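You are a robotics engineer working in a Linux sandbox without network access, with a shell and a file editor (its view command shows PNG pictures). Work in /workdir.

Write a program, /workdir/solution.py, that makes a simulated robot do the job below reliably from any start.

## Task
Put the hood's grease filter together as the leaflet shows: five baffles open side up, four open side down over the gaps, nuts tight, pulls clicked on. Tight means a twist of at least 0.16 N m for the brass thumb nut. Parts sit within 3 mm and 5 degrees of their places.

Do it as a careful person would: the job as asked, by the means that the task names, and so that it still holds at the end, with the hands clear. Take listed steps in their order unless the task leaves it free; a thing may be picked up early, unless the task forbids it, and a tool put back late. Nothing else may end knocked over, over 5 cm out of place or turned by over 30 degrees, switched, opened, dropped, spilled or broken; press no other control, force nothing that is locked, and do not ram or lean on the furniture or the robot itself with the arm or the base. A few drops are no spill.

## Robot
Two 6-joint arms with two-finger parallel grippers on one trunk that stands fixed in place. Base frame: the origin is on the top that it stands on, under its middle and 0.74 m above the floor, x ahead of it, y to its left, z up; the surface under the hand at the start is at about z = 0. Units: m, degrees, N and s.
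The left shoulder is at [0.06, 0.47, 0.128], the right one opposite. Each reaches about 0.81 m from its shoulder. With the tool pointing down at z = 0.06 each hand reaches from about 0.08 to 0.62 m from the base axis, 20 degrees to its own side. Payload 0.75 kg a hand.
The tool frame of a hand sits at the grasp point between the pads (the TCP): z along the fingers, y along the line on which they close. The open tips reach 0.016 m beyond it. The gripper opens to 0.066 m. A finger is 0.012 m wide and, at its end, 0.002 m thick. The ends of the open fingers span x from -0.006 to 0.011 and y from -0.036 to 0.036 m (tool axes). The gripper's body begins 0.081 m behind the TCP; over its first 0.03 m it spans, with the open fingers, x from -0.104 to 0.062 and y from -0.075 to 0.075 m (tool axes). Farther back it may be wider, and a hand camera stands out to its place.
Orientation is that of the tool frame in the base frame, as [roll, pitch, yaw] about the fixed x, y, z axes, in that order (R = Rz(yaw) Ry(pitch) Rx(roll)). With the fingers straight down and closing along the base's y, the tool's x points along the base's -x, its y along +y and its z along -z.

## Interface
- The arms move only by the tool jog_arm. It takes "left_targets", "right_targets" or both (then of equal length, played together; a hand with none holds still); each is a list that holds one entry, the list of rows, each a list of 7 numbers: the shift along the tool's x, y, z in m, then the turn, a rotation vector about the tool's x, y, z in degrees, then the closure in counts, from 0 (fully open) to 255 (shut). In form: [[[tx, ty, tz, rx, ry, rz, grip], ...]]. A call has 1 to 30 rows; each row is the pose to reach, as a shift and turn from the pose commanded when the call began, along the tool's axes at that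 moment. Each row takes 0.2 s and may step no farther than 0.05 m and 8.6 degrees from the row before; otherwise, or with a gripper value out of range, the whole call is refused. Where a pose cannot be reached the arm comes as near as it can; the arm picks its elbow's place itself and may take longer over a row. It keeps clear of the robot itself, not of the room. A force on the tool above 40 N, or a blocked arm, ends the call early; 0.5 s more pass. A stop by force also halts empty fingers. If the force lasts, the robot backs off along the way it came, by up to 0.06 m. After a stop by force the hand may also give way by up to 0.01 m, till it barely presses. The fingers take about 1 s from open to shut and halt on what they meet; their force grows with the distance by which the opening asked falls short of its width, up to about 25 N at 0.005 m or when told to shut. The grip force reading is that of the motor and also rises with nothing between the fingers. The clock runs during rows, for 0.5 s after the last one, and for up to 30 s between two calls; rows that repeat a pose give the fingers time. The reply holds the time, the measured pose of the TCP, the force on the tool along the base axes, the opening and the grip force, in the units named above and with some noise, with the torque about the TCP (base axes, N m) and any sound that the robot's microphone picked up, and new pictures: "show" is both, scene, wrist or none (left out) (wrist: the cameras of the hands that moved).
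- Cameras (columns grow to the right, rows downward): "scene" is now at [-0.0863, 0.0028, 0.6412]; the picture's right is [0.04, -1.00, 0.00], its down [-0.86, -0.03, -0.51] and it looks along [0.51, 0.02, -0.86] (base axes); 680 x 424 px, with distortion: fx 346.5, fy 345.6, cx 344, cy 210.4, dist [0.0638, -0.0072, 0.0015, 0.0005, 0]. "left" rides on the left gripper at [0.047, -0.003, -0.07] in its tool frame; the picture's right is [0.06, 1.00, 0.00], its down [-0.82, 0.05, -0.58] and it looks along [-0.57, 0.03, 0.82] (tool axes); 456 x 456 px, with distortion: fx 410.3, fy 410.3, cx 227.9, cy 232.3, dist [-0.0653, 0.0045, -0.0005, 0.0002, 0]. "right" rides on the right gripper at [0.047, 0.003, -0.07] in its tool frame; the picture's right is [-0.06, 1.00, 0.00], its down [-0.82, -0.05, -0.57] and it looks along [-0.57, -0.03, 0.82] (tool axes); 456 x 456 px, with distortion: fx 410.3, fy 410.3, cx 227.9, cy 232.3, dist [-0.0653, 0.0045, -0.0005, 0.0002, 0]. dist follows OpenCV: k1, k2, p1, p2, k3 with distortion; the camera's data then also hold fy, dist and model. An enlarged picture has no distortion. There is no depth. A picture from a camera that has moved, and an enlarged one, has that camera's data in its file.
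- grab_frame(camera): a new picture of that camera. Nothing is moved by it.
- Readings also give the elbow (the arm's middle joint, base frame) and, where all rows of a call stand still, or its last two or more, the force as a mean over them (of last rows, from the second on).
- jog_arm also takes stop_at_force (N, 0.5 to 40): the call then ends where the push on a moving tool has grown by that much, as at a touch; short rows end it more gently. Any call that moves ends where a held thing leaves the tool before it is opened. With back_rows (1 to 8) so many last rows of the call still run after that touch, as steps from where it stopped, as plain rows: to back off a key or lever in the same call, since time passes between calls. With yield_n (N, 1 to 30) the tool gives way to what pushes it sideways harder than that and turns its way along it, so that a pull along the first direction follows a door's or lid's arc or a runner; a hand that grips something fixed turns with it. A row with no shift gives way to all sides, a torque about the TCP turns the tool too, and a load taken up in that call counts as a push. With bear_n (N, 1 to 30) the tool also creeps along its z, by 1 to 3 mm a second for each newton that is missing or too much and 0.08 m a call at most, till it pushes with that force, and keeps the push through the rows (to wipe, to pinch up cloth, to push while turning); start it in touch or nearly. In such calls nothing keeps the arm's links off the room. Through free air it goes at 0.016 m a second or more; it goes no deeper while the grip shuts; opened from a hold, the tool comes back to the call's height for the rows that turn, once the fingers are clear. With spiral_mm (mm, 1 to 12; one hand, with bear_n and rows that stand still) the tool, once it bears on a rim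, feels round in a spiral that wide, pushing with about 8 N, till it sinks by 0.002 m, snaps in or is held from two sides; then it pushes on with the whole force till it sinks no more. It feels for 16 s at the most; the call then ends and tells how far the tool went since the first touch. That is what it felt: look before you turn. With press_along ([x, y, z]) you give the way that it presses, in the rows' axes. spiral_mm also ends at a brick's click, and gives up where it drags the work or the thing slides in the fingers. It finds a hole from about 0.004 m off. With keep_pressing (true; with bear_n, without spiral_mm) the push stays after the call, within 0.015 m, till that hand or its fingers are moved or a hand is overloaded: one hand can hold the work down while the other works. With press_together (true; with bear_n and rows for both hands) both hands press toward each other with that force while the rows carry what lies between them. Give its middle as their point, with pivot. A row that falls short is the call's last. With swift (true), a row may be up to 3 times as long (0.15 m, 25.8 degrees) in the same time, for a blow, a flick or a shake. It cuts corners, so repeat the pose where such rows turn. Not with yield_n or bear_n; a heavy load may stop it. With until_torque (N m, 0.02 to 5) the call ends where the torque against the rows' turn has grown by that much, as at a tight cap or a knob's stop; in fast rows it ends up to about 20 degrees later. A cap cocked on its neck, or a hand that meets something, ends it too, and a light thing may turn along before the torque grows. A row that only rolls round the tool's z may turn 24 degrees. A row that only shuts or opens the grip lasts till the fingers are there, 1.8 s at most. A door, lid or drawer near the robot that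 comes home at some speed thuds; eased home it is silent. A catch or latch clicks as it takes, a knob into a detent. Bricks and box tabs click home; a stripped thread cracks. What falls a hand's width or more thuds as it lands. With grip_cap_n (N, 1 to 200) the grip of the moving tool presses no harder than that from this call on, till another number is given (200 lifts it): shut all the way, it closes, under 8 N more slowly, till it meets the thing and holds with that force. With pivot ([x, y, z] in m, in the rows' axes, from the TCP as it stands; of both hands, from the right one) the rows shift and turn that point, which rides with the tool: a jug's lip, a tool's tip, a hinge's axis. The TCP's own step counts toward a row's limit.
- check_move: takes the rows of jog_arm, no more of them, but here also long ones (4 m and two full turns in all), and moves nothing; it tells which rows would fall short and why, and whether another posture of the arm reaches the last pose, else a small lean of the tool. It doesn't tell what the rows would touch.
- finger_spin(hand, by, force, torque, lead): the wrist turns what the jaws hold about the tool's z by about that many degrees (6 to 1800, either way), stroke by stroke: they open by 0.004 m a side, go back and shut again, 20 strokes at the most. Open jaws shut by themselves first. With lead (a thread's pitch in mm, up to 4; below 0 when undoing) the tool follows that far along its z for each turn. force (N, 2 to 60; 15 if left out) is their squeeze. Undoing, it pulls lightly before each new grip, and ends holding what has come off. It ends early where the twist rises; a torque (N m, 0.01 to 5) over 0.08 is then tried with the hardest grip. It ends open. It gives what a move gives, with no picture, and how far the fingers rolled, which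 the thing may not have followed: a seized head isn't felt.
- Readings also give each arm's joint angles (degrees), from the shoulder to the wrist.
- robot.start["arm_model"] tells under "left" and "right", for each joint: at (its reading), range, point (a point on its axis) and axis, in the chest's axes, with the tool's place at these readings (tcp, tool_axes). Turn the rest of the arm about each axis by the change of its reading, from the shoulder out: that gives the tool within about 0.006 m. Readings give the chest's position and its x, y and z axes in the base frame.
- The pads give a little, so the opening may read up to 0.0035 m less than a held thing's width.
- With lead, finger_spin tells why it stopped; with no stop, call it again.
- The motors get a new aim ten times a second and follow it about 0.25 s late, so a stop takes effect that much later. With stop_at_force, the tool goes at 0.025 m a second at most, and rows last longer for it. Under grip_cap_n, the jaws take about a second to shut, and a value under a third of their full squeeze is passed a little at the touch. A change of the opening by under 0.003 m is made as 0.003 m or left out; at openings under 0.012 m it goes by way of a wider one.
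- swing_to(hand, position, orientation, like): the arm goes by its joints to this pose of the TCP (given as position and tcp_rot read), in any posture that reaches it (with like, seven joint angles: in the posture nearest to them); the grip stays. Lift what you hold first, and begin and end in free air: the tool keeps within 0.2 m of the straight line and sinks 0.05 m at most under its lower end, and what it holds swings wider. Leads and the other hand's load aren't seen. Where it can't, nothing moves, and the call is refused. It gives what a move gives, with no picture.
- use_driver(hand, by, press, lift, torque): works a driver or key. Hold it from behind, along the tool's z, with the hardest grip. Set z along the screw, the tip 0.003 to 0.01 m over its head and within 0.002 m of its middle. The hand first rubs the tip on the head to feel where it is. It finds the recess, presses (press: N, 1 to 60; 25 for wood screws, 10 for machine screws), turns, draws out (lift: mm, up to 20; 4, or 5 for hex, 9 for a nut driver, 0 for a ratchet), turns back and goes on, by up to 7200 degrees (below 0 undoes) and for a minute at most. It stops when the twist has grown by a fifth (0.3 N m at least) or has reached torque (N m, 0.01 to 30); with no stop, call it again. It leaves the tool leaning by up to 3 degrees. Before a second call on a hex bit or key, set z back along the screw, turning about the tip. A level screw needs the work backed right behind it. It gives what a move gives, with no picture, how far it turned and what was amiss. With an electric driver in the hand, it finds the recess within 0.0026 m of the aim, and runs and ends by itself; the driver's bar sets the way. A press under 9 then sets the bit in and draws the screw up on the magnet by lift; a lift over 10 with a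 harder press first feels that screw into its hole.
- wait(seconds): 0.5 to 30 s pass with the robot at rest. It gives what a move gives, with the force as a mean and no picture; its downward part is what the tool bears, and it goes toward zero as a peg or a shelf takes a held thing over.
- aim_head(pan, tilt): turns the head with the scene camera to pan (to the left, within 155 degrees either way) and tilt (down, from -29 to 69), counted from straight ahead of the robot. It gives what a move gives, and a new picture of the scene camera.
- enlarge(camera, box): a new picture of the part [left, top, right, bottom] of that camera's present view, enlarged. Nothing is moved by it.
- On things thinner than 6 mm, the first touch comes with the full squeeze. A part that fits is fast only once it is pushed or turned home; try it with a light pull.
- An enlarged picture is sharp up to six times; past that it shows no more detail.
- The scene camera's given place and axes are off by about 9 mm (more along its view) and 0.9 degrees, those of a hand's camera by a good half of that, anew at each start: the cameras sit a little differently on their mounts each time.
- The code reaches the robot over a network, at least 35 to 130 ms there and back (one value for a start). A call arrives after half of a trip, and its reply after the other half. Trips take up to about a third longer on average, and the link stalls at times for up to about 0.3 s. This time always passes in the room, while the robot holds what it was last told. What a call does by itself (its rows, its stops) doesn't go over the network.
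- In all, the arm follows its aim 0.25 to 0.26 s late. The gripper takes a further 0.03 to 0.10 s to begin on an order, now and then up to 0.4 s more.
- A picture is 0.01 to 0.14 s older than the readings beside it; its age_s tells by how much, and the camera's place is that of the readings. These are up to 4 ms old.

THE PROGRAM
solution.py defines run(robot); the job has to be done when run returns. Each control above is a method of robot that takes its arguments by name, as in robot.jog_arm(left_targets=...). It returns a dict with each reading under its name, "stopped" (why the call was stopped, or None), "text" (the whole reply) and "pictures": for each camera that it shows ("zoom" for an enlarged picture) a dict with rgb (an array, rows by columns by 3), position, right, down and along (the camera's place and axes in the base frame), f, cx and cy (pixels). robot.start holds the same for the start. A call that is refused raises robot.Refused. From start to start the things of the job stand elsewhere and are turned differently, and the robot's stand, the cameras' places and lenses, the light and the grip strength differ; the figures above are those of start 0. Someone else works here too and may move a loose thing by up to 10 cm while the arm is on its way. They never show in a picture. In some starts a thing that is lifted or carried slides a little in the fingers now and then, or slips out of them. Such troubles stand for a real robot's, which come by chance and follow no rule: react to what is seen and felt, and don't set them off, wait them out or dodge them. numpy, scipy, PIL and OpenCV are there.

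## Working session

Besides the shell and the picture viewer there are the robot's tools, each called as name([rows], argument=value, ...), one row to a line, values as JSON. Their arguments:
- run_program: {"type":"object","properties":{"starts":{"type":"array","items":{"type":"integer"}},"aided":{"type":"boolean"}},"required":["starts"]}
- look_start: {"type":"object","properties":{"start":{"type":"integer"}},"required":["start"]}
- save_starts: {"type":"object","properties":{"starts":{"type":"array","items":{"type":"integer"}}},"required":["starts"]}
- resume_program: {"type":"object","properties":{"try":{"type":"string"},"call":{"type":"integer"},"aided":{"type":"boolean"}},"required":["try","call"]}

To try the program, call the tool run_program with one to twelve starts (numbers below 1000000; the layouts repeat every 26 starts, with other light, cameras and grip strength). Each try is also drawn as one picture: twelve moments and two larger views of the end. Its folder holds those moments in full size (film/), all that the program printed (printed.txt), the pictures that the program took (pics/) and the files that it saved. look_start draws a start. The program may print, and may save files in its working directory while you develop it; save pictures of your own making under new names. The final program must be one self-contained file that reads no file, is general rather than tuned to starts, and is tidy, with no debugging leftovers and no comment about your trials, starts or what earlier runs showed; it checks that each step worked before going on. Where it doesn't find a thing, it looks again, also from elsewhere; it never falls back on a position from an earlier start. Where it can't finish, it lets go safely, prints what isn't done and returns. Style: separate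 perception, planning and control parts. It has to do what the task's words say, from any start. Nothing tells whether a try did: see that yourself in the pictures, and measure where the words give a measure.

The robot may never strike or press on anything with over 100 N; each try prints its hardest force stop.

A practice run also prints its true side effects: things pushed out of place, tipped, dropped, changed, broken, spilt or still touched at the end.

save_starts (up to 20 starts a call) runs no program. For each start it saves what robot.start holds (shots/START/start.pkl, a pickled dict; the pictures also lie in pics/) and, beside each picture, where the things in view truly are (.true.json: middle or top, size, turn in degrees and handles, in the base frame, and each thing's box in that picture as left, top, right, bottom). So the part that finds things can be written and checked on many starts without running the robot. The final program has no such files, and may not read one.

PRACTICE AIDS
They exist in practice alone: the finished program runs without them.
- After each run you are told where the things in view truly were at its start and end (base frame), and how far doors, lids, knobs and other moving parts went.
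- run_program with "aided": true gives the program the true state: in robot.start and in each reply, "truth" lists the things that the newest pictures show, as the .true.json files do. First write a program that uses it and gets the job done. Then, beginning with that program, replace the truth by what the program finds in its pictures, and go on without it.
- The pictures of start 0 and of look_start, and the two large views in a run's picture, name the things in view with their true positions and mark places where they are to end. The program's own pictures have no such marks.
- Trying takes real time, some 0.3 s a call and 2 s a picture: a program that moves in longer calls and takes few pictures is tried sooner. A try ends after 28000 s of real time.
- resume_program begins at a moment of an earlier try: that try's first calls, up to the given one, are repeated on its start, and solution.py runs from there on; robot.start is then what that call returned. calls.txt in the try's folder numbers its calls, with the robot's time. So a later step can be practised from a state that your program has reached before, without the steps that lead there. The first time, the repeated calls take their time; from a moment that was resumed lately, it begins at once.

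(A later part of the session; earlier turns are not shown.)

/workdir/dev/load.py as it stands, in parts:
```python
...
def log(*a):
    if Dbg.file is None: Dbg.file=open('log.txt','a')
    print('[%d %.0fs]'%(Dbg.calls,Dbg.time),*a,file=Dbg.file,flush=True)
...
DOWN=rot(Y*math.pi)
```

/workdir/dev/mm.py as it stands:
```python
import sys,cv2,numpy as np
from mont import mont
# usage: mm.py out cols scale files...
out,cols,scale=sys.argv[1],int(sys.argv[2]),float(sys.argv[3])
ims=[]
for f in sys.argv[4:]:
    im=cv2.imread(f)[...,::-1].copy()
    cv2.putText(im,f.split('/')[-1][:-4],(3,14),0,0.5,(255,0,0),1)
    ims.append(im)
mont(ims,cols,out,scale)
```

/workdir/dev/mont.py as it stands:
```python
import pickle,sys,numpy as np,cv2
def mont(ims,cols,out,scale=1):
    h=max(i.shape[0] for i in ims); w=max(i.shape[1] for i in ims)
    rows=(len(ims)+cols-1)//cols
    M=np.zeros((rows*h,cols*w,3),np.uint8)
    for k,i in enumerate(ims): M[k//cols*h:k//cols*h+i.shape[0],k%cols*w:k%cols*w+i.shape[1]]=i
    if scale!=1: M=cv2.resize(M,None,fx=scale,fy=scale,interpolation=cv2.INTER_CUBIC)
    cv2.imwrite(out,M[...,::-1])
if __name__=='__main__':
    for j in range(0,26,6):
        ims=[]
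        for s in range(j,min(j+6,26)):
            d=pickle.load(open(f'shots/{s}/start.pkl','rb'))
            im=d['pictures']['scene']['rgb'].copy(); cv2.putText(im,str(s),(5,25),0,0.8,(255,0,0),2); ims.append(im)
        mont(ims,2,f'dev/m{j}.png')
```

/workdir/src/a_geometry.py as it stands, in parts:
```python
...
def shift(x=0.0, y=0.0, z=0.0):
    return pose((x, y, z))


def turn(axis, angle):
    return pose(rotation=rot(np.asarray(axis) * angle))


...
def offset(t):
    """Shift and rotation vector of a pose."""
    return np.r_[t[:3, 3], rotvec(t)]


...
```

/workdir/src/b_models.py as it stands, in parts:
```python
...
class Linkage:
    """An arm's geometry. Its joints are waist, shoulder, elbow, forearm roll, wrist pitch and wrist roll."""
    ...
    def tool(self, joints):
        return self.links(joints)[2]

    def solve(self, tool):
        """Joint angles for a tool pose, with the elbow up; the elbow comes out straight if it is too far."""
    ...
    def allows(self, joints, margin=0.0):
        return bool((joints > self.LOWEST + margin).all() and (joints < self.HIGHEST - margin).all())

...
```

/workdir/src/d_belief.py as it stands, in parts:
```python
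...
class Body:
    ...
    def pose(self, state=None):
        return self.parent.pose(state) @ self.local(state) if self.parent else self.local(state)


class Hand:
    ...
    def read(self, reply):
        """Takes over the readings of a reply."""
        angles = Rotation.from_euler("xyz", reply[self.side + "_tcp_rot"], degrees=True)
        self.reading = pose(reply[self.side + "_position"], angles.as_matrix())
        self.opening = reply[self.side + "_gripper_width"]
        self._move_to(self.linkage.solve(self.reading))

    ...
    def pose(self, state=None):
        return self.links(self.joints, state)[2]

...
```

```bash
cd /workdir; cat runs/009_start0/log.txt; python3 dev/mm.py dev/a.png 4 0.8 runs/009_start0/fits/*.jpg
```

```text
[1 1s] tracked
[2 6s] TEXT jog_arm ["left hand out of reach, approached as far as the arm can: row 22 (row 22: the arm would meet the robot's body; short by 0.008 m and 1.0 degrees)"]
[3 6s] TEXT jog_arm ["left hand out of reach, approached as far as the arm can: row 1 (row 1: the arm would meet the robot's body; short by 0.042 m and 5.0 degrees)"]
[3 6s] parked
[4 7s] tracked
[5 12s] TEXT jog_arm ["right hand out of reach, approached as far as the arm can: row 18 (row 18: the arm would meet the robot's body; short by 0.041 m and 5.0 degrees)"]
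[5 12s] parked
[9 19s]   fit 001 frame sup 0.80 ext 296 |u| 1.0 [ 7.8 -5.6  1.6 -0.4 -0.3  0.4] 0.17s
[9 19s] frame [373.8  69.4   0.   -0.   -0.    0.4]
[10 24s] go left [-17.4  -6.6  14.2   0.5   0.2 -15.3] [-3.56 -0.61 -2.16  0.09  3.35 11.72]
[11 24s]   fit 002 other sup 0.85 ext 31 |u| 1.9 [ 4.   2.2  1.7 -0.4  0.1  0. ] 0.06s
[13 25s]   fit 003 other sup 0.36 ext 41 |u| 1.3 [ 0.1  0.1 -0.1  0.2 -0.   0.2] 0.05s
[15 28s] go left [-48.8 -29.2  18.9  -0.   -0.1 -15.7] [-7.41  0.44 -4.25  0.08  3.75  8.29]
[16 28s]   fit 004 frame sup 0.79 ext 310 |u| 1.6 [ 8.6 -1.3  0.7  1.8 -1.3 -5.3] 0.19s
[16 28s] zeros [ 0.36 -0.2  -0.14 -1.89 -0.79 -4.91] base [-0.8 -0.1 -0.3 -0.  -0.   0. ] mount [-2.   4.   0.8 -0.1 -0.3 -0.3] frame [374.6  68.7   0.   -0.   -0.    0.3]
[17 31s] go left [-31.8 -19.8  18.4  -0.4  -0.3 -15.5] [-4.84 -1.29 -2.09 -1.93  2.14 11.56]
[18 31s]   fit 005 frame sup 0.82 ext 270 |u| 1.1 [-0.5 -0.4  0.  -0.2 -0.1 -0.1] 0.10s
[18 31s] zeros [ 0.31  0.14 -0.7  -1.92 -0.43 -5.06] base [-0.6  0.6 -0.3  0.  -0.1  0. ] mount [-1.9  4.   0.8 -0.1 -0.4 -0.3] frame [374.4  68.3   0.   -0.    0.    0.3]
[19 34s] go left [-61.3 -44.2  18.5  -0.3  -0.3 -15.8] [-8.46  0.55 -4.49  0.04  3.53  7.34]
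[20 34s]   fit 006 frame sup 0.77 ext 293 |u| 1.7 [-0.5  1.5 -0.7  0.4 -0.1  0.2] 0.11s
[20 34s] zeros [ 0.5  -0.07 -0.64 -2.07 -0.5  -4.72] base [-0.9  0.2 -1.5  0.1 -0.2  0. ] mount [-2.   4.2  0.8  0.1 -0.3 -0.3] frame [374.7  68.4   0.   -0.    0.    0.2]
[21 36s] go left [-72.3  -2.9   4.7   1.5   0.5 -15.4] [-8.44 -1.61  1.86  0.68  2.31  6.64]
[22 36s]   fit 007 frame sup 0.79 ext 149 |u| 1.0 [-0.4 -0.2 -0.4  0.  -0.  -0.1] 0.08s
[22 36s] zeros [ 0.58 -0.29 -0.4  -2.07 -0.55 -4.68] base [-0.9 -0.4 -1.5  0.1 -0.1  0. ] mount [-2.   4.2  0.8  0.1 -0.3 -0.3] frame [374.7  68.8   0.   -0.    0.    0.2]
[25 48s] go right [-32.4  28.8  15.5  -0.7   0.3  15.7] [ 7.61  2.2  -5.42 -0.02  3.94 -8.08]
[26 48s]   fit 008 other sup 0.81 ext 30 |u| 3.1 [-5.1 -6.1 -1.2  0.7 -0.3 -0. ] 0.06s
[28 49s]   fit 009 other sup 0.24 ext 34 |u| 1.0 [ 0.  -0.1  0.1 -0.1 -0.  -0.2] 0.05s
[30 53s] go right [-85.6  41.   22.   -0.   -0.   15.8] [ 10.74   4.25 -11.63  -0.     7.38  -5.06]
[31 53s]   fit 010 frame sup 0.77 ext 312 |u| 2.6 [27.4 -1.3 10.2 -3.2 -5.8  2.2] 0.17s
[31 53s] zeros [-1.48 -0.77 -0.03  6.47 -0.64  2.28] base [ 0.3 -4.  -1.5  0.1  0.1 -0.1] mount [ 5.  -4.6 -2.2  0.3  0.6  0.4] frame [375.   71.3   0.   -0.    0.    0.4]
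[32 54s] TEXT jog_arm ["right hand out of reach, approached as far as the arm can: row 4 (row 4: the arm would meet the robot's body; short by 0.014 m and 7.0 degrees)"]
[32 54s] go right [-67.2  65.6  70.1  -0.3  10.   -8.7] [  6.85  10.71 -30.62   8.08  23.7   14.32]
[33 54s]   fit 011 frame sup 0.82 ext 298 |u| 1.5 [-0.6 -1.  -1.6  0.   0.1  0. ] 0.12s
[33 54s] zeros [-1.59 -0.32 -0.92  6.37 -0.24  2.05] base [-0.6 -4.  -1.3  0.1  0.1 -0.1] mount [ 5.1 -4.6 -2.2  0.4  0.5  0.4] frame [375.7  72.    0.   -0.   -0.    0.5]
[34 57s] go right [-76.6  43.1  56.2   0.3  10.3  -9.4] [  6.19   3.22 -15.72   9.63  16.46  17.16]
[35 57s]   fit 012 frame sup 0.81 ext 281 |u| 1.8 [-2.7  0.4 -1.2 -0.2  0.4  0.3] 0.11s
[35 57s] zeros [-1.74 -0.31 -0.83  6.51 -0.68  1.88] base [-1.  -4.8  0.2 -0.1  0.  -0.1] mount [ 5.3 -4.5 -2.2  0.4  0.4  0.4] frame [376.   72.6   0.    0.   -0.    0.5]
[36 59s] TEXT jog_arm ['right hand out of reach, approached as far as the arm can: row 7 (row 7: the arm is stretched; short by 0.018 m and 7.0 degrees)']
[36 59s] go right [10.  13.8 70.2  7.8  4.3 26.6] [ -2.31  13.51 -38.54   6.55  24.67 -23.03]
[37 59s]   fit 013 frame sup 0.17 ext 243 |u| 2.1 [ 0.9  2.6  2.4  0.4 -0.1 -0.1] 0.10s
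[37 59s] zeros [-1.74 -0.31 -0.83  6.51 -0.68  1.88] base [-1.  -4.8  0.2 -0.1  0.  -0.1] mount [ 5.3 -4.5 -2.2  0.4  0.4  0.4] frame [376.   72.6   0.    0.   -0.    0.5]
[38 62s] go right [ 59.9 -11.9  68.4   9.2   5.   24.5] [-13.73  -7.51  -3.14   9.99   6.18 -41.69]
[39 62s]   fit 014 nut sup 0.68 ext 57 |u| 0.9 [ 5.1  1.6 -0.4 -0.  -0.1  0. ] 0.06s
[41 64s] go right [70.6 -8.6 77.6 10.3  3.7 24.5] [-26.36  -7.58  -5.21  51.77  15.02 -85.73]
[42 64s]   fit 015 nut sup 0.97 ext 9 |u| 0.6 [-0.9 -0.3 -0.5 -0.1  0.1  0.1] 0.03s
```

View /workdir/dev/a.png

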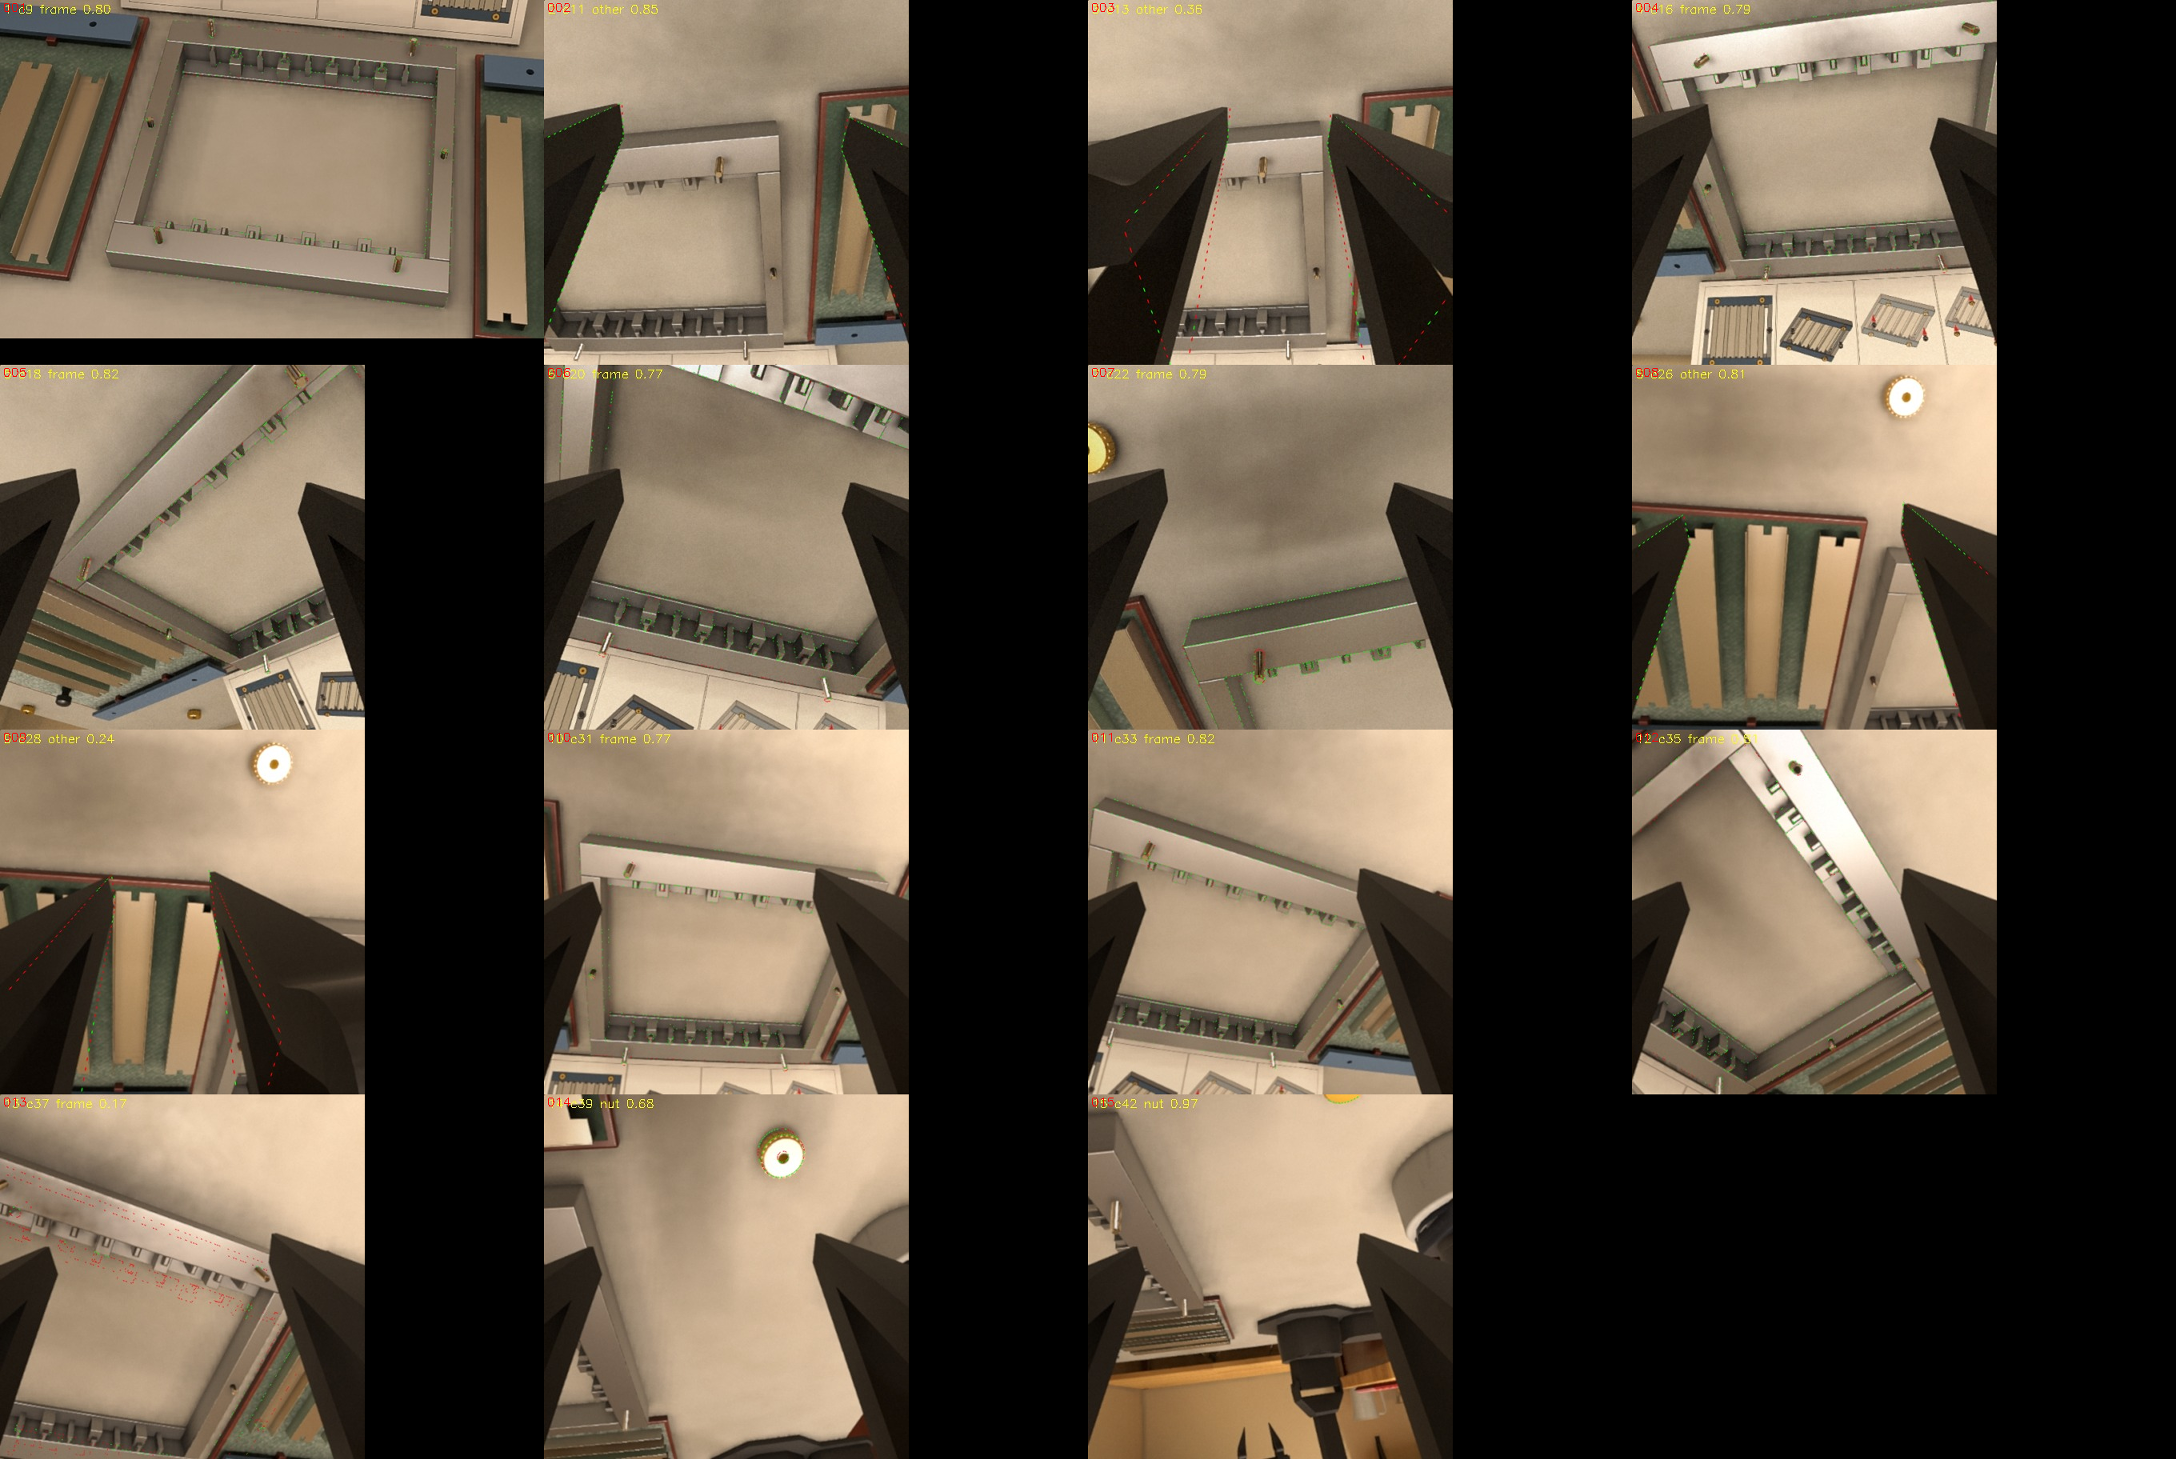

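```bash
cd /workdir; cp solution.py dev/exp9.py; cat > solution.py <<'E'
exec(open('/workdir/dev/load.py').read())
def down(x,y,z,yaw=0,lean=0): return pose((x,y,z),rot(Z*yaw*DEG)@rot(-Y*lean*DEG)@DOWN)
def run(robot):
    import re
    robot.swing_to(hand='left',position=[.3,.55,.2],orientation=[180,0,180])
    robot.swing_to(hand='right',position=[.32,-.45,.15],orientation=[180,0,180])
    A=down(.32,-.45,.15); L=Linkage([.06,-.47,.128]); q0=L.solve(A); texts={}
    def check(T):
        q=L.solve(T)
        if not L.allows(q): return '-'
        rows=[]
        for qq in np.linspace(q0,L.solve(shift(z=.1)@T) if L.allows(L.solve(shift(z=.1)@T)) else q,6)[1:].tolist()+[q]:
            o=offset(inv(A)@L.tool(np.array(qq))); rows.append([*o[:3].tolist(),*(o[3:]/DEG).tolist(),0])
        r=robot.check_move(right_targets=[rows]); t=r['text']
        key=re.sub(r'[-\d.]+','#',t); 
        if key not in texts: texts[key]=(chr(97+len(texts)),t,{k:v for k,v in r.items() if k!='text'})
        return texts[key][0]
    for z,yaw in ((.03,0),(.13,0),(.03,None)):
        log('z',z,'yaw',yaw)
        for x in (.24,.2,.16,.12,.08,.04,0,-.06):
            log('%.2f'%x,' '.join(check(down(x,y,z,yaw if yaw is not None else math.atan2(y+.47,x-.06)/DEG)) for y in np.arange(.1,-.86,-.05)))
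    for v in texts.values(): log(v)
E
```

```text
(no output)
```

run_program(starts=[0])

```text
start 0: the program ran to its end; ended at 30 s after 469 calls; force stops 0; side effects: none; picture: runs/010_start0/film.png
truly, at the start (base frame, m): filter frame middle [0.37, 0.07, 0.025], turned -90.0 degrees; filter baffle middle [0.33, 0.511, 0.016], turned 90.0 degrees; filter baffle middle [0.33, 0.453, 0.016], turned 90.0 degrees; filter baffle middle [0.33, 0.395, 0.016], turned -90.0 degrees; filter baffle middle [0.33, 0.337, 0.016], turned 90.0 degrees; filter baffle middle [0.33, 0.279, 0.016], turned -90.0 degrees; filter baffle middle [0.323, -0.12, 0.016], turned 90.0 degrees; filter baffle middle [0.323, -0.176, 0.016], turned -90.0 degrees; filter baffle middle [0.323, -0.232, 0.016], turned 90.0 degrees; filter baffle middle [0.324, -0.288, 0.016], turned 90.0 degrees; blue clamp bar middle [0.493, 0.395, 0.021], turned -90.0 degrees; blue clamp bar middle [0.486, -0.245, 0.021], turned -90.0 degrees; black pull middle [0.39, -0.34, 0.023], turned 90.0 degrees; black pull middle [0.071, -0.299, 0.014], turned -29.0 degrees; brass thumb nut middle [0.279, -0.489, 0.007], turned -25.0 degrees; brass thumb nut middle [0.115, -0.09, 0.007], turned -2.0 degrees
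truly, at the end (base frame, m): filter frame middle [0.37, 0.07, 0.025], turned -90.0 degrees; filter baffle middle [0.33, 0.511, 0.016], turned 90.0 degrees; filter baffle middle [0.33, 0.453, 0.016], turned 90.0 degrees; filter baffle middle [0.33, 0.395, 0.016], turned -90.0 degrees; filter baffle middle [0.33, 0.337, 0.016], turned 90.0 degrees; filter baffle middle [0.33, 0.279, 0.016], turned -90.0 degrees; filter baffle middle [0.323, -0.12, 0.016], turned 90.0 degrees; filter baffle middle [0.323, -0.176, 0.016], turned -90.0 degrees; filter baffle middle [0.323, -0.232, 0.016], turned 90.0 degrees; filter baffle middle [0.324, -0.288, 0.016], turned 90.0 degrees; blue clamp bar middle [0.493, 0.395, 0.021], turned -90.0 degrees; blue clamp bar middle [0.486, -0.245, 0.021], turned -90.0 degrees; black pull middle [0.39, -0.34, 0.023], turned 90.0 degrees; black pull middle [0.071, -0.299, 0.014], turned -29.0 degrees; brass thumb nut middle [0.279, -0.489, 0.007], turned -25.0 degrees; brass thumb nut middle [0.115, -0.09, 0.007], turned -2.0 degrees
```

```bash
cd /workdir; cut -c1-420 runs/010_start0/log.txt | head -60; python3 dev/mm.py dev/a.png 2 1 runs/009_start0/pics/00[1-3]_scene.png; ls runs/009_start0/pics | head
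```

```text
[0 0s] z 0.03 yaw 0
[0 0s] 0.24 - a a a a a a a a a a a a a a a a a a a
[0 0s] 0.20 a a a a a a a a a a a a a a a a a a b b
[0 0s] 0.16 b b b a a a a a a c d d d d c a b b b b
[0 0s] 0.12 b b b b b b c a a d d e e d d b b b b e
[0 0s] 0.08 e e b b b b b b b e e e e e e b f g g g
[0 0s] 0.04 e e e e e b b b g g g h h g g g g g g g
[0 0s] 0.00 g g g g g g g g g g h h h h h g g g g g
[0 0s] -0.06 g g g g g g g g g h h - h h h h h h g g
[0 0s] z 0.13 yaw 0
[0 0s] 0.24 - a a a a a a a a a a a a a a a a a a a
[0 0s] 0.20 - a a a a a a a a a a a a a a a a a b b
[0 0s] 0.16 - b b a a a a a a a a a a a a a b b b b
[0 0s] 0.12 - b b b b b c a a a a d c a a b b b b e
[0 0s] 0.08 - e b b b b b b b b c d d b b b f g g g
[0 0s] 0.04 - e e e e b b b f f g h h g f f g g g g
[0 0s] 0.00 - g g g g g g g f f h h h h h g g g g g
[0 0s] -0.06 - g g g g g g g g h h - h h h h h h g g
[0 0s] z 0.03 yaw None
[0 0s] 0.24 - a a a a a a a a a a a a a a a a a a a
[0 0s] 0.20 a a a a a a a a a a a a a a a a a a b b
[0 0s] 0.16 b b b a a a a a a a c d d c a a b b b b
[0 0s] 0.12 b b b b b b b a a c d d d d a b b b b e
[0 0s] 0.08 e e e b b b b b b b d e e e b b f g g g
[0 0s] 0.04 e e e e e b b b f g g h h g g g g g g g
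[0 0s] 0.00 g g g g g g g g g g h h h h h g g g g g
[0 0s] -0.06 g g g g g g g g g h h - h h h h h h g g
[0 0s] ('a', 'every row is in reach', {'stopped': None, 'every row is in reach': '', 'pictures': {}})
[0 0s] ('b', "right hand would fall short: row 5, 6 (row 5: the arm would meet the robot's body; short by 0.01 m and 0.0 degrees; no clear posture reaches the last pose from here; it does with the tool turned by [-15.0, 0.0, 0.0] degrees about the base axes)", {'stopped': None, 'right hand would fall short': "row 5, 6 (row 5: the arm would meet the robot's body; short by 0.01 m and 0.0 degrees; no clear posture reach
[0 0s] ('c', "right hand would fall short: row 6 (row 6: the arm would meet the robot's body; short by 0.052 m and 0.0 degrees; no clear posture reaches the last pose from here; it does with the tool turned by [-30.0, 0.0, 0.0] degrees about the base axes)", {'stopped': None, 'right hand would fall short': "row 6 (row 6: the arm would meet the robot's body; short by 0.052 m and 0.0 degrees; no clear posture reaches t
[0 0s] ('d', "right hand would fall short: row 6 (row 6: the arm would meet the robot's body; short by 0.073 m and 0.0 degrees; no clear posture reaches the last pose from here)", {'stopped': None, 'right hand would fall short': "row 6 (row 6: the arm would meet the robot's body; short by 0.073 m and 0.0 degrees; no clear posture reaches the last pose from here)", 'pictures': {}})
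[0 0s] ('e', "right hand would fall short: row 5, 6 (row 5: the arm would meet the robot's body; short by 0.007 m and 0.0 degrees; no clear posture reaches the last pose from here)", {'stopped': None, 'right hand would fall short': "row 5, 6 (row 5: the arm would meet the robot's body; short by 0.007 m and 0.0 degrees; no clear posture reaches the last pose from here)", 'pictures': {}})
[0 0s] ('f', "right hand would fall short: row 4, 5, 6 (row 4: the arm would meet the robot's body; short by 0.006 m and 0.0 degrees; no clear posture reaches the last pose from here; it does with the tool turned by [-21.0, 21.0, 0.0] degrees about the base axes)", {'stopped': None, 'right hand would fall short': "row 4, 5, 6 (row 4: the arm would meet the robot's body; short by 0.006 m and 0.0 degrees; no clear post
[0 0s] ('g', "right hand would fall short: row 4, 5, 6 (row 4: the arm would meet the robot's body; short by 0.012 m and 0.0 degrees; no clear posture reaches the last pose from here)", {'stopped': None, 'right hand would fall short': "row 4, 5, 6 (row 4: the arm would meet the robot's body; short by 0.012 m and 0.0 degrees; no clear posture reaches the last pose from here)", 'pictures': {}})
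[0 0s] ('h', "right hand would fall short: row 3, 4, 5, 6 (row 3: the arm would meet the robot's body; short by 0.013 m and 0.0 degrees; no clear posture reaches the last pose from here)", {'stopped': None, 'right hand would fall short': "row 3, 4, 5, 6 (row 3: the arm would meet the robot's body; short by 0.013 m and 0.0 degrees; no clear posture reaches the last pose from here)", 'pictures': {}})
000_left.json
000_left.png
000_right.json
000_right.png
000_scene.json
000_scene.png
008_scene.json
008_scene.png
009_scene.json
009_scene.png[ WARN:0@0.007] global loadsave.cpp:275 findDecoder imread_('runs/009_start0/pics/00[1-3]_scene.png'): can't open/read file: check file path/integrity
Traceback (most recent call last):
  File "/workdir/dev/mm.py", line 7, in <module>
    im=cv2.imread(f)[...,::-1].copy()
       ~~~~~~~~~~~~~^^^^^^^^^^
TypeError: 'NoneType' object is not subscriptable
```

```bash
cd /workdir; cat > solution.py <<'E'
exec(open('/workdir/dev/load.py').read())
def down(x,y,z,yaw=0,lean=0): return pose((x,y,z),rot(Z*yaw*DEG)@rot(-Y*lean*DEG)@DOWN)
def run(robot):
    import re
    robot.swing_to(hand='left',position=[.32,.45,.15],orientation=[180,0,180])
    robot.swing_to(hand='right',position=[.32,-.45,.15],orientation=[180,0,180])
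    for side,sg in (('right',-1),('left',1)):
        A=down(.32,sg*.45,.15); L=Linkage([.06,sg*.47,.128]); q0=L.solve(A)
        def first(qs):
            rows=[]
            for qq in qs:
                o=offset(inv(A)@L.tool(np.array(qq))); rows.append([*o[:3].tolist(),*(o[3:]/DEG).tolist(),0])
            t=robot.check_move(**{side+'_targets':[rows]})['text']
            m=re.search(r'\(row (\d+): ([^;]*)',t)
            return (int(m[1])-1,m[2]) if m else (None,'')
        for q2,q3,q4,q5 in [(-20,130,0,70),(0,100,0,80),(0,140,0,45),(20,100,0,60),(40,60,0,80),(60,30,0,90),(-40,100,0,90),(0,60,0,90),(-10,130,30,60),(-10,130,-30,60)][::1 if sg<0 else 3]:
            res=[]
            for d in (1,-1):
                w=[0,15,30,45]+list(range(56,108,2)); qs=[np.radians([d*a,q2,q3,q4,q5,0]) for a in w]
                k,why=first(qs); res.append((d*w[k] if k is not None else None,why[-12:]))
            log(side,q2,q3,q4,q5,res)
        if sg>0: break
        for lean in (0,-20,20):
          for z in (.02,.06,.12):
            res=[]
            for w in (-60,-30,0,30,60,72):
                for roll in (0,170):
                    rs=np.arange(.3,.02,-.01); qs=[L.solve(down(.06+r*math.cos(w*DEG),-.47+r*math.sin(w*DEG),z,w,lean)@turn(Z,roll*DEG)) for r in rs]
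                    k,why=first([(q0+qs[0])/2]+qs); res.append(round(float(rs[k-1]),2) if k is not None else None)
            log('lean',lean,'z',z,res,why)
E
```

```text
(no output)
```

run_program(starts=[0])

```text
start 0: the program ran to its end; ended at 12 s after 138 calls; force stops 0; side effects: none; picture: runs/011_start0/film.png
truly, at the start (base frame, m): filter frame middle [0.37, 0.07, 0.025], turned -90.0 degrees; filter baffle middle [0.33, 0.511, 0.016], turned 90.0 degrees; filter baffle middle [0.33, 0.453, 0.016], turned 90.0 degrees; filter baffle middle [0.33, 0.395, 0.016], turned -90.0 degrees; filter baffle middle [0.33, 0.337, 0.016], turned 90.0 degrees; filter baffle middle [0.33, 0.279, 0.016], turned -90.0 degrees; filter baffle middle [0.323, -0.12, 0.016], turned 90.0 degrees; filter baffle middle [0.323, -0.176, 0.016], turned -90.0 degrees; filter baffle middle [0.323, -0.232, 0.016], turned 90.0 degrees; filter baffle middle [0.324, -0.288, 0.016], turned 90.0 degrees; blue clamp bar middle [0.493, 0.395, 0.021], turned -90.0 degrees; blue clamp bar middle [0.486, -0.245, 0.021], turned -90.0 degrees; black pull middle [0.39, -0.34, 0.023], turned 90.0 degrees; black pull middle [0.071, -0.299, 0.014], turned -29.0 degrees; brass thumb nut middle [0.279, -0.489, 0.007], turned -25.0 degrees; brass thumb nut middle [0.115, -0.09, 0.007], turned -2.0 degrees
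truly, at the end (base frame, m): filter frame middle [0.37, 0.07, 0.025], turned -90.0 degrees; filter baffle middle [0.33, 0.511, 0.016], turned 90.0 degrees; filter baffle middle [0.33, 0.453, 0.016], turned 90.0 degrees; filter baffle middle [0.33, 0.395, 0.016], turned -90.0 degrees; filter baffle middle [0.33, 0.337, 0.016], turned 90.0 degrees; filter baffle middle [0.33, 0.279, 0.016], turned -90.0 degrees; filter baffle middle [0.323, -0.12, 0.016], turned 90.0 degrees; filter baffle middle [0.323, -0.176, 0.016], turned -90.0 degrees; filter baffle middle [0.323, -0.232, 0.016], turned 90.0 degrees; filter baffle middle [0.324, -0.288, 0.016], turned 90.0 degrees; blue clamp bar middle [0.493, 0.395, 0.021], turned -90.0 degrees; blue clamp bar middle [0.486, -0.245, 0.021], turned -90.0 degrees; black pull middle [0.39, -0.34, 0.023], turned 90.0 degrees; black pull middle [0.071, -0.299, 0.014], turned -29.0 degrees; brass thumb nut middle [0.279, -0.489, 0.007], turned -25.0 degrees; brass thumb nut middle [0.115, -0.09, 0.007], turned -2.0 degrees
```

```bash
cd /workdir; cut -c1-300 runs/011_start0/log.txt | head -60; python3 dev/mm.py dev/a.png 2 1 runs/009_start0/pics/00[89]_scene.png
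```

```text
[0 0s] right -20 130 0 70 [(78, "robot's body"), (-68, "robot's body")]
[0 0s] right 0 100 0 80 [(78, "robot's body"), (-68, "robot's body")]
[0 0s] right 0 140 0 45 [(78, "robot's body"), (-68, "robot's body")]
[0 0s] right 20 100 0 60 [(78, "robot's body"), (-66, "robot's body")]
[0 0s] right 40 60 0 80 [(78, "robot's body"), (-66, "robot's body")]
[0 0s] right 60 30 0 90 [(78, "robot's body"), (-66, "robot's body")]
[0 0s] right -40 100 0 90 [(78, "robot's body"), (-68, "robot's body")]
[0 0s] right 0 60 0 90 [(78, "robot's body"), (-66, "robot's body")]
[0 0s] right -10 130 30 60 [(78, "robot's body"), (-68, "robot's body")]
[0 0s] right -10 130 -30 60 [(78, "robot's body"), (-68, "robot's body")]
[0 0s] lean 0 z 0.02 [0.13, 0.3, 0.13, 0.3, 0.13, 0.15, 0.13, 0.15, 0.13, 0.15, 0.13, 0.15] the arm would meet the robot's body
[0 0s] lean 0 z 0.06 [0.12, 0.3, 0.12, 0.3, 0.12, 0.13, 0.12, 0.13, 0.12, 0.13, 0.12, 0.13] the arm would meet the robot's body
[0 0s] lean 0 z 0.12 [0.06, 0.3, 0.06, 0.3, 0.06, 0.06, 0.06, 0.06, 0.06, 0.06, 0.06, 0.06] the arm would meet the robot's body
[0 0s] lean -20 z 0.02 [0.11, 0.3, 0.11, 0.3, 0.11, 0.12, 0.11, 0.12, 0.11, 0.1, 0.11, 0.11] the arm would meet the robot's body
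[0 0s] lean -20 z 0.06 [0.12, 0.3, 0.12, 0.3, 0.12, 0.12, 0.12, 0.12, 0.12, 0.11, 0.12, 0.11] the arm would meet the robot's body
[0 0s] lean -20 z 0.12 [0.06, 0.3, 0.06, 0.3, 0.06, 0.06, 0.06, 0.06, 0.06, 0.06, 0.06, 0.06] the arm would meet the robot's body
[0 0s] lean 20 z 0.02 [0.19, 0.3, 0.2, 0.3, 0.19, 0.24, 0.2, 0.25, 0.19, 0.24, 0.18, 0.24] the arm would meet the robot's body
[0 0s] lean 20 z 0.06 [0.13, 0.3, 0.13, 0.3, 0.13, 0.18, 0.13, 0.18, 0.13, 0.18, 0.13, 0.18] the arm would meet the robot's body
[0 0s] lean 20 z 0.12 [0.06, 0.3, 0.06, 0.3, 0.06, 0.13, 0.06, 0.13, 0.06, 0.13, 0.06, 0.13] the arm would meet the robot's body
[0 0s] left -20 130 0 70 [(68, "robot's body"), (-78, "robot's body")]
[0 0s] left 20 100 0 60 [(66, "robot's body"), (-78, "robot's body")]
[0 0s] left -40 100 0 90 [(68, "robot's body"), (-78, "robot's body")]
[0 0s] left -10 130 -30 60 [(68, "robot's body"), (-78, "robot's body")]
```

View /workdir/dev/a.png

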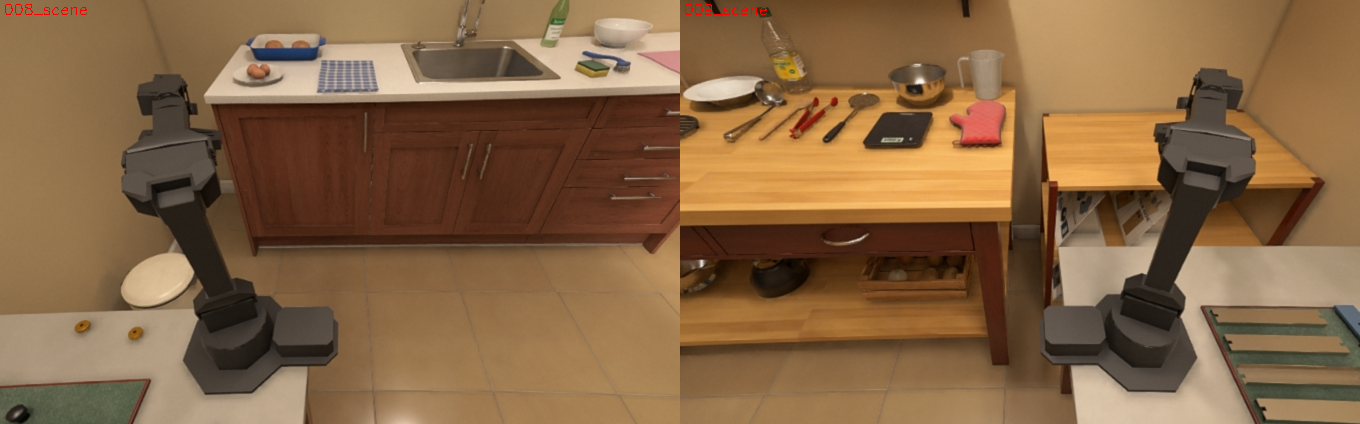

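```bash
cd /workdir
python3 - <<'E'
import json,pickle
for s in (0,2,8,9,10,11,20,21,22):
    T={}
    for c in ['scene','left','right']:
        for t in json.load(open(f'/workdir/shots/{s}/pics/000_{c}.true.json'))['things']:
            T[(t['name'],tuple(t['centre']))]=t
    print(s,[(*c,t['yaw'],t['tilt']) for (n,c),t in T.items() if n=='filter baffle' and (abs(c[2]-.016)>.001 or abs(abs(t['yaw'])-90)>1)],[c for (n,c) in T if n=='filter frame'])
E
python3 dev/mm.py dev/a.png 3 1 shots/{2,8,9,10,11,20,21,22,14}/pics/000_scene.png
```

```text
0 [] [(0.37, 0.07, 0.025)]
2 [(0.092, -0.199, 0.007, 0.0, 0)] [(0.37, 0.07, 0.025)]
8 [(0.129, -0.193, 0.007, 159.0, 0)] [(0.379, 0.064, 0.025)]
9 [(0.388, 0.438, 0.007, -74.0, 0)] [(0.37, -0.13, 0.025)]
10 [(0.161, -0.218, 0.007, 179.0, 0)] [(0.37, 0.07, 0.025)]
11 [(0.29, -0.178, 0.016, 92.0, 0)] [(0.37, 0.07, 0.025)]
20 [(0.095, -0.148, 0.007, 174.0, 0)] [(0.379, 0.072, 0.025)]
21 [(0.585, 0.416, 0.007, -172.0, 0)] [(0.371, 0.078, 0.025)]
22 [(0.607, 0.24, 0.007, 21.0, 0)] [(0.375, -0.125, 0.025)]
```

View /workdir/dev/a.png

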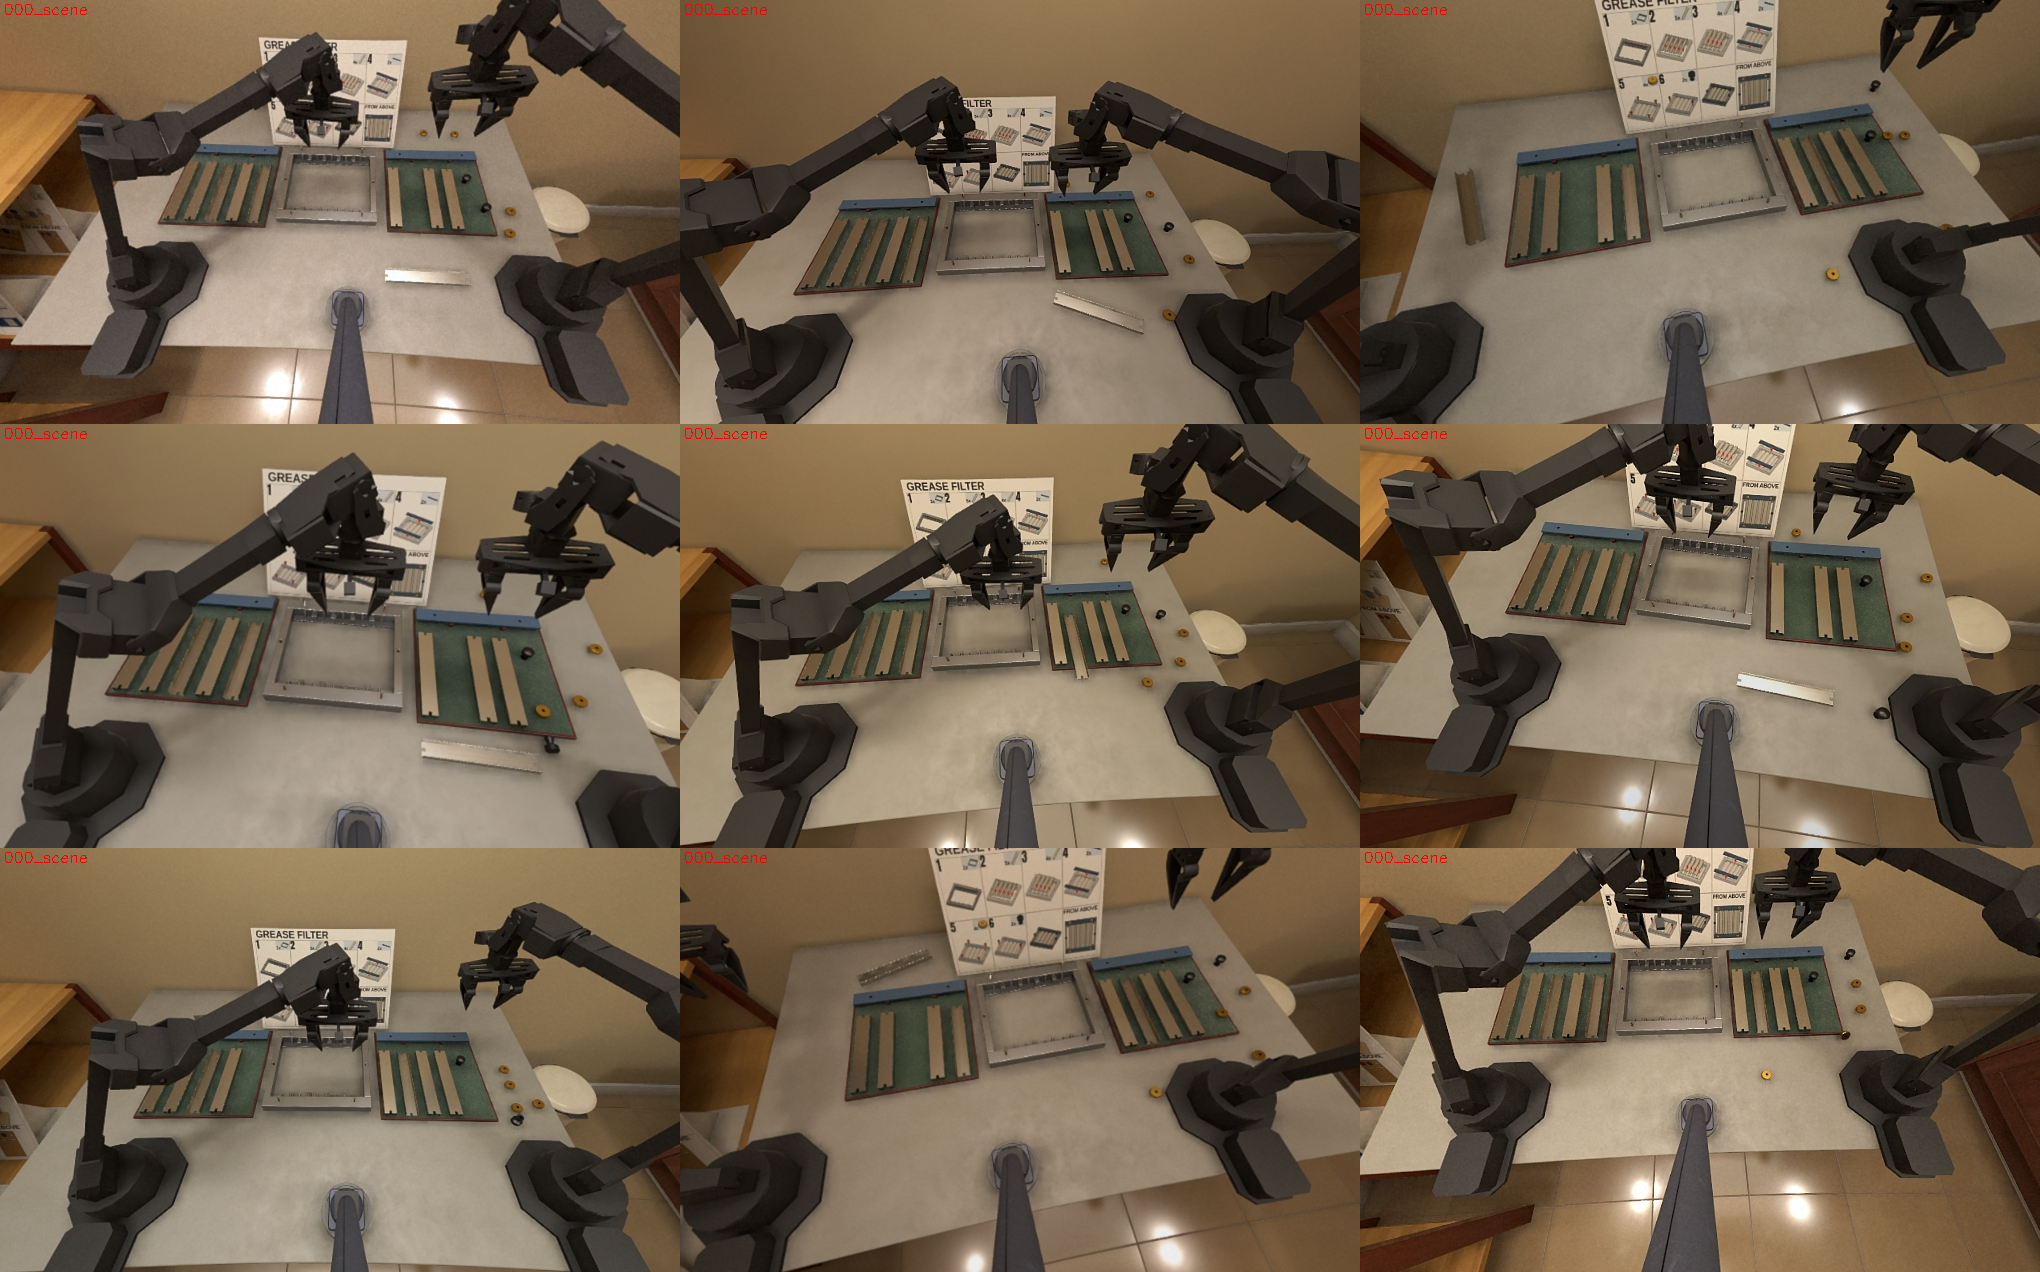

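```bash
cd /workdir; cat > dev/fing4.py <<'E'
exec(open('/workdir/dev/load.py').read())
import json
log7=pickle.load(open('runs/007_start0/log.pkl','rb')); Ms=pickle.load(open('dev/mounts.pkl','rb'))
def picture(path):
    j=json.load(open(path[:-4]+'.json')); j['rgb']=cv2.imread(path)[...,::-1]; return j
fs=sorted(glob.glob('runs/007_start0/pics/*_left.png'))[-8:]
W=[r['left_gripper_width'] for n,kw,r in log7 if n=='jog_arm' and 'left_targets' in kw and kw.get('show')=='wrist'][-8:]
print(fs,W,{k:v for k,v in picture(fs[0]).items() if k!='rgb'})
mont([picture(f)['rgb'] for f in fs],4,'dev/a.png')
E
python3 dev/fing4.py
```

```text
['runs/007_start0/pics/147_left.png', 'runs/007_start0/pics/148_left.png', 'runs/007_start0/pics/149_left.png', 'runs/007_start0/pics/150_left.png', 'runs/007_start0/pics/151_left.png', 'runs/007_start0/pics/152_left.png', 'runs/007_start0/pics/153_left.png', 'runs/007_start0/pics/155_left.png'] [0.066, 0.0499, 0.04, 0.033, 0.025, 0.014, 0.006, 0.0] {'position': [0.2525, 0.5465, 0.3184], 'right': [-0.0582, 0.9983, -0.0047], 'down': [0.8229, 0.0506, 0.5659], 'along': [0.5652, 0.0291, -0.8244], 'f': 410.3, 'cx': 227.9, 'cy': 232.3, 'fy': 410.3, 'dist': [-0.0653, 0.0045, -0.0005, 0.0002, 0], 'model': 'radial', 'age_s': 0.096}
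```

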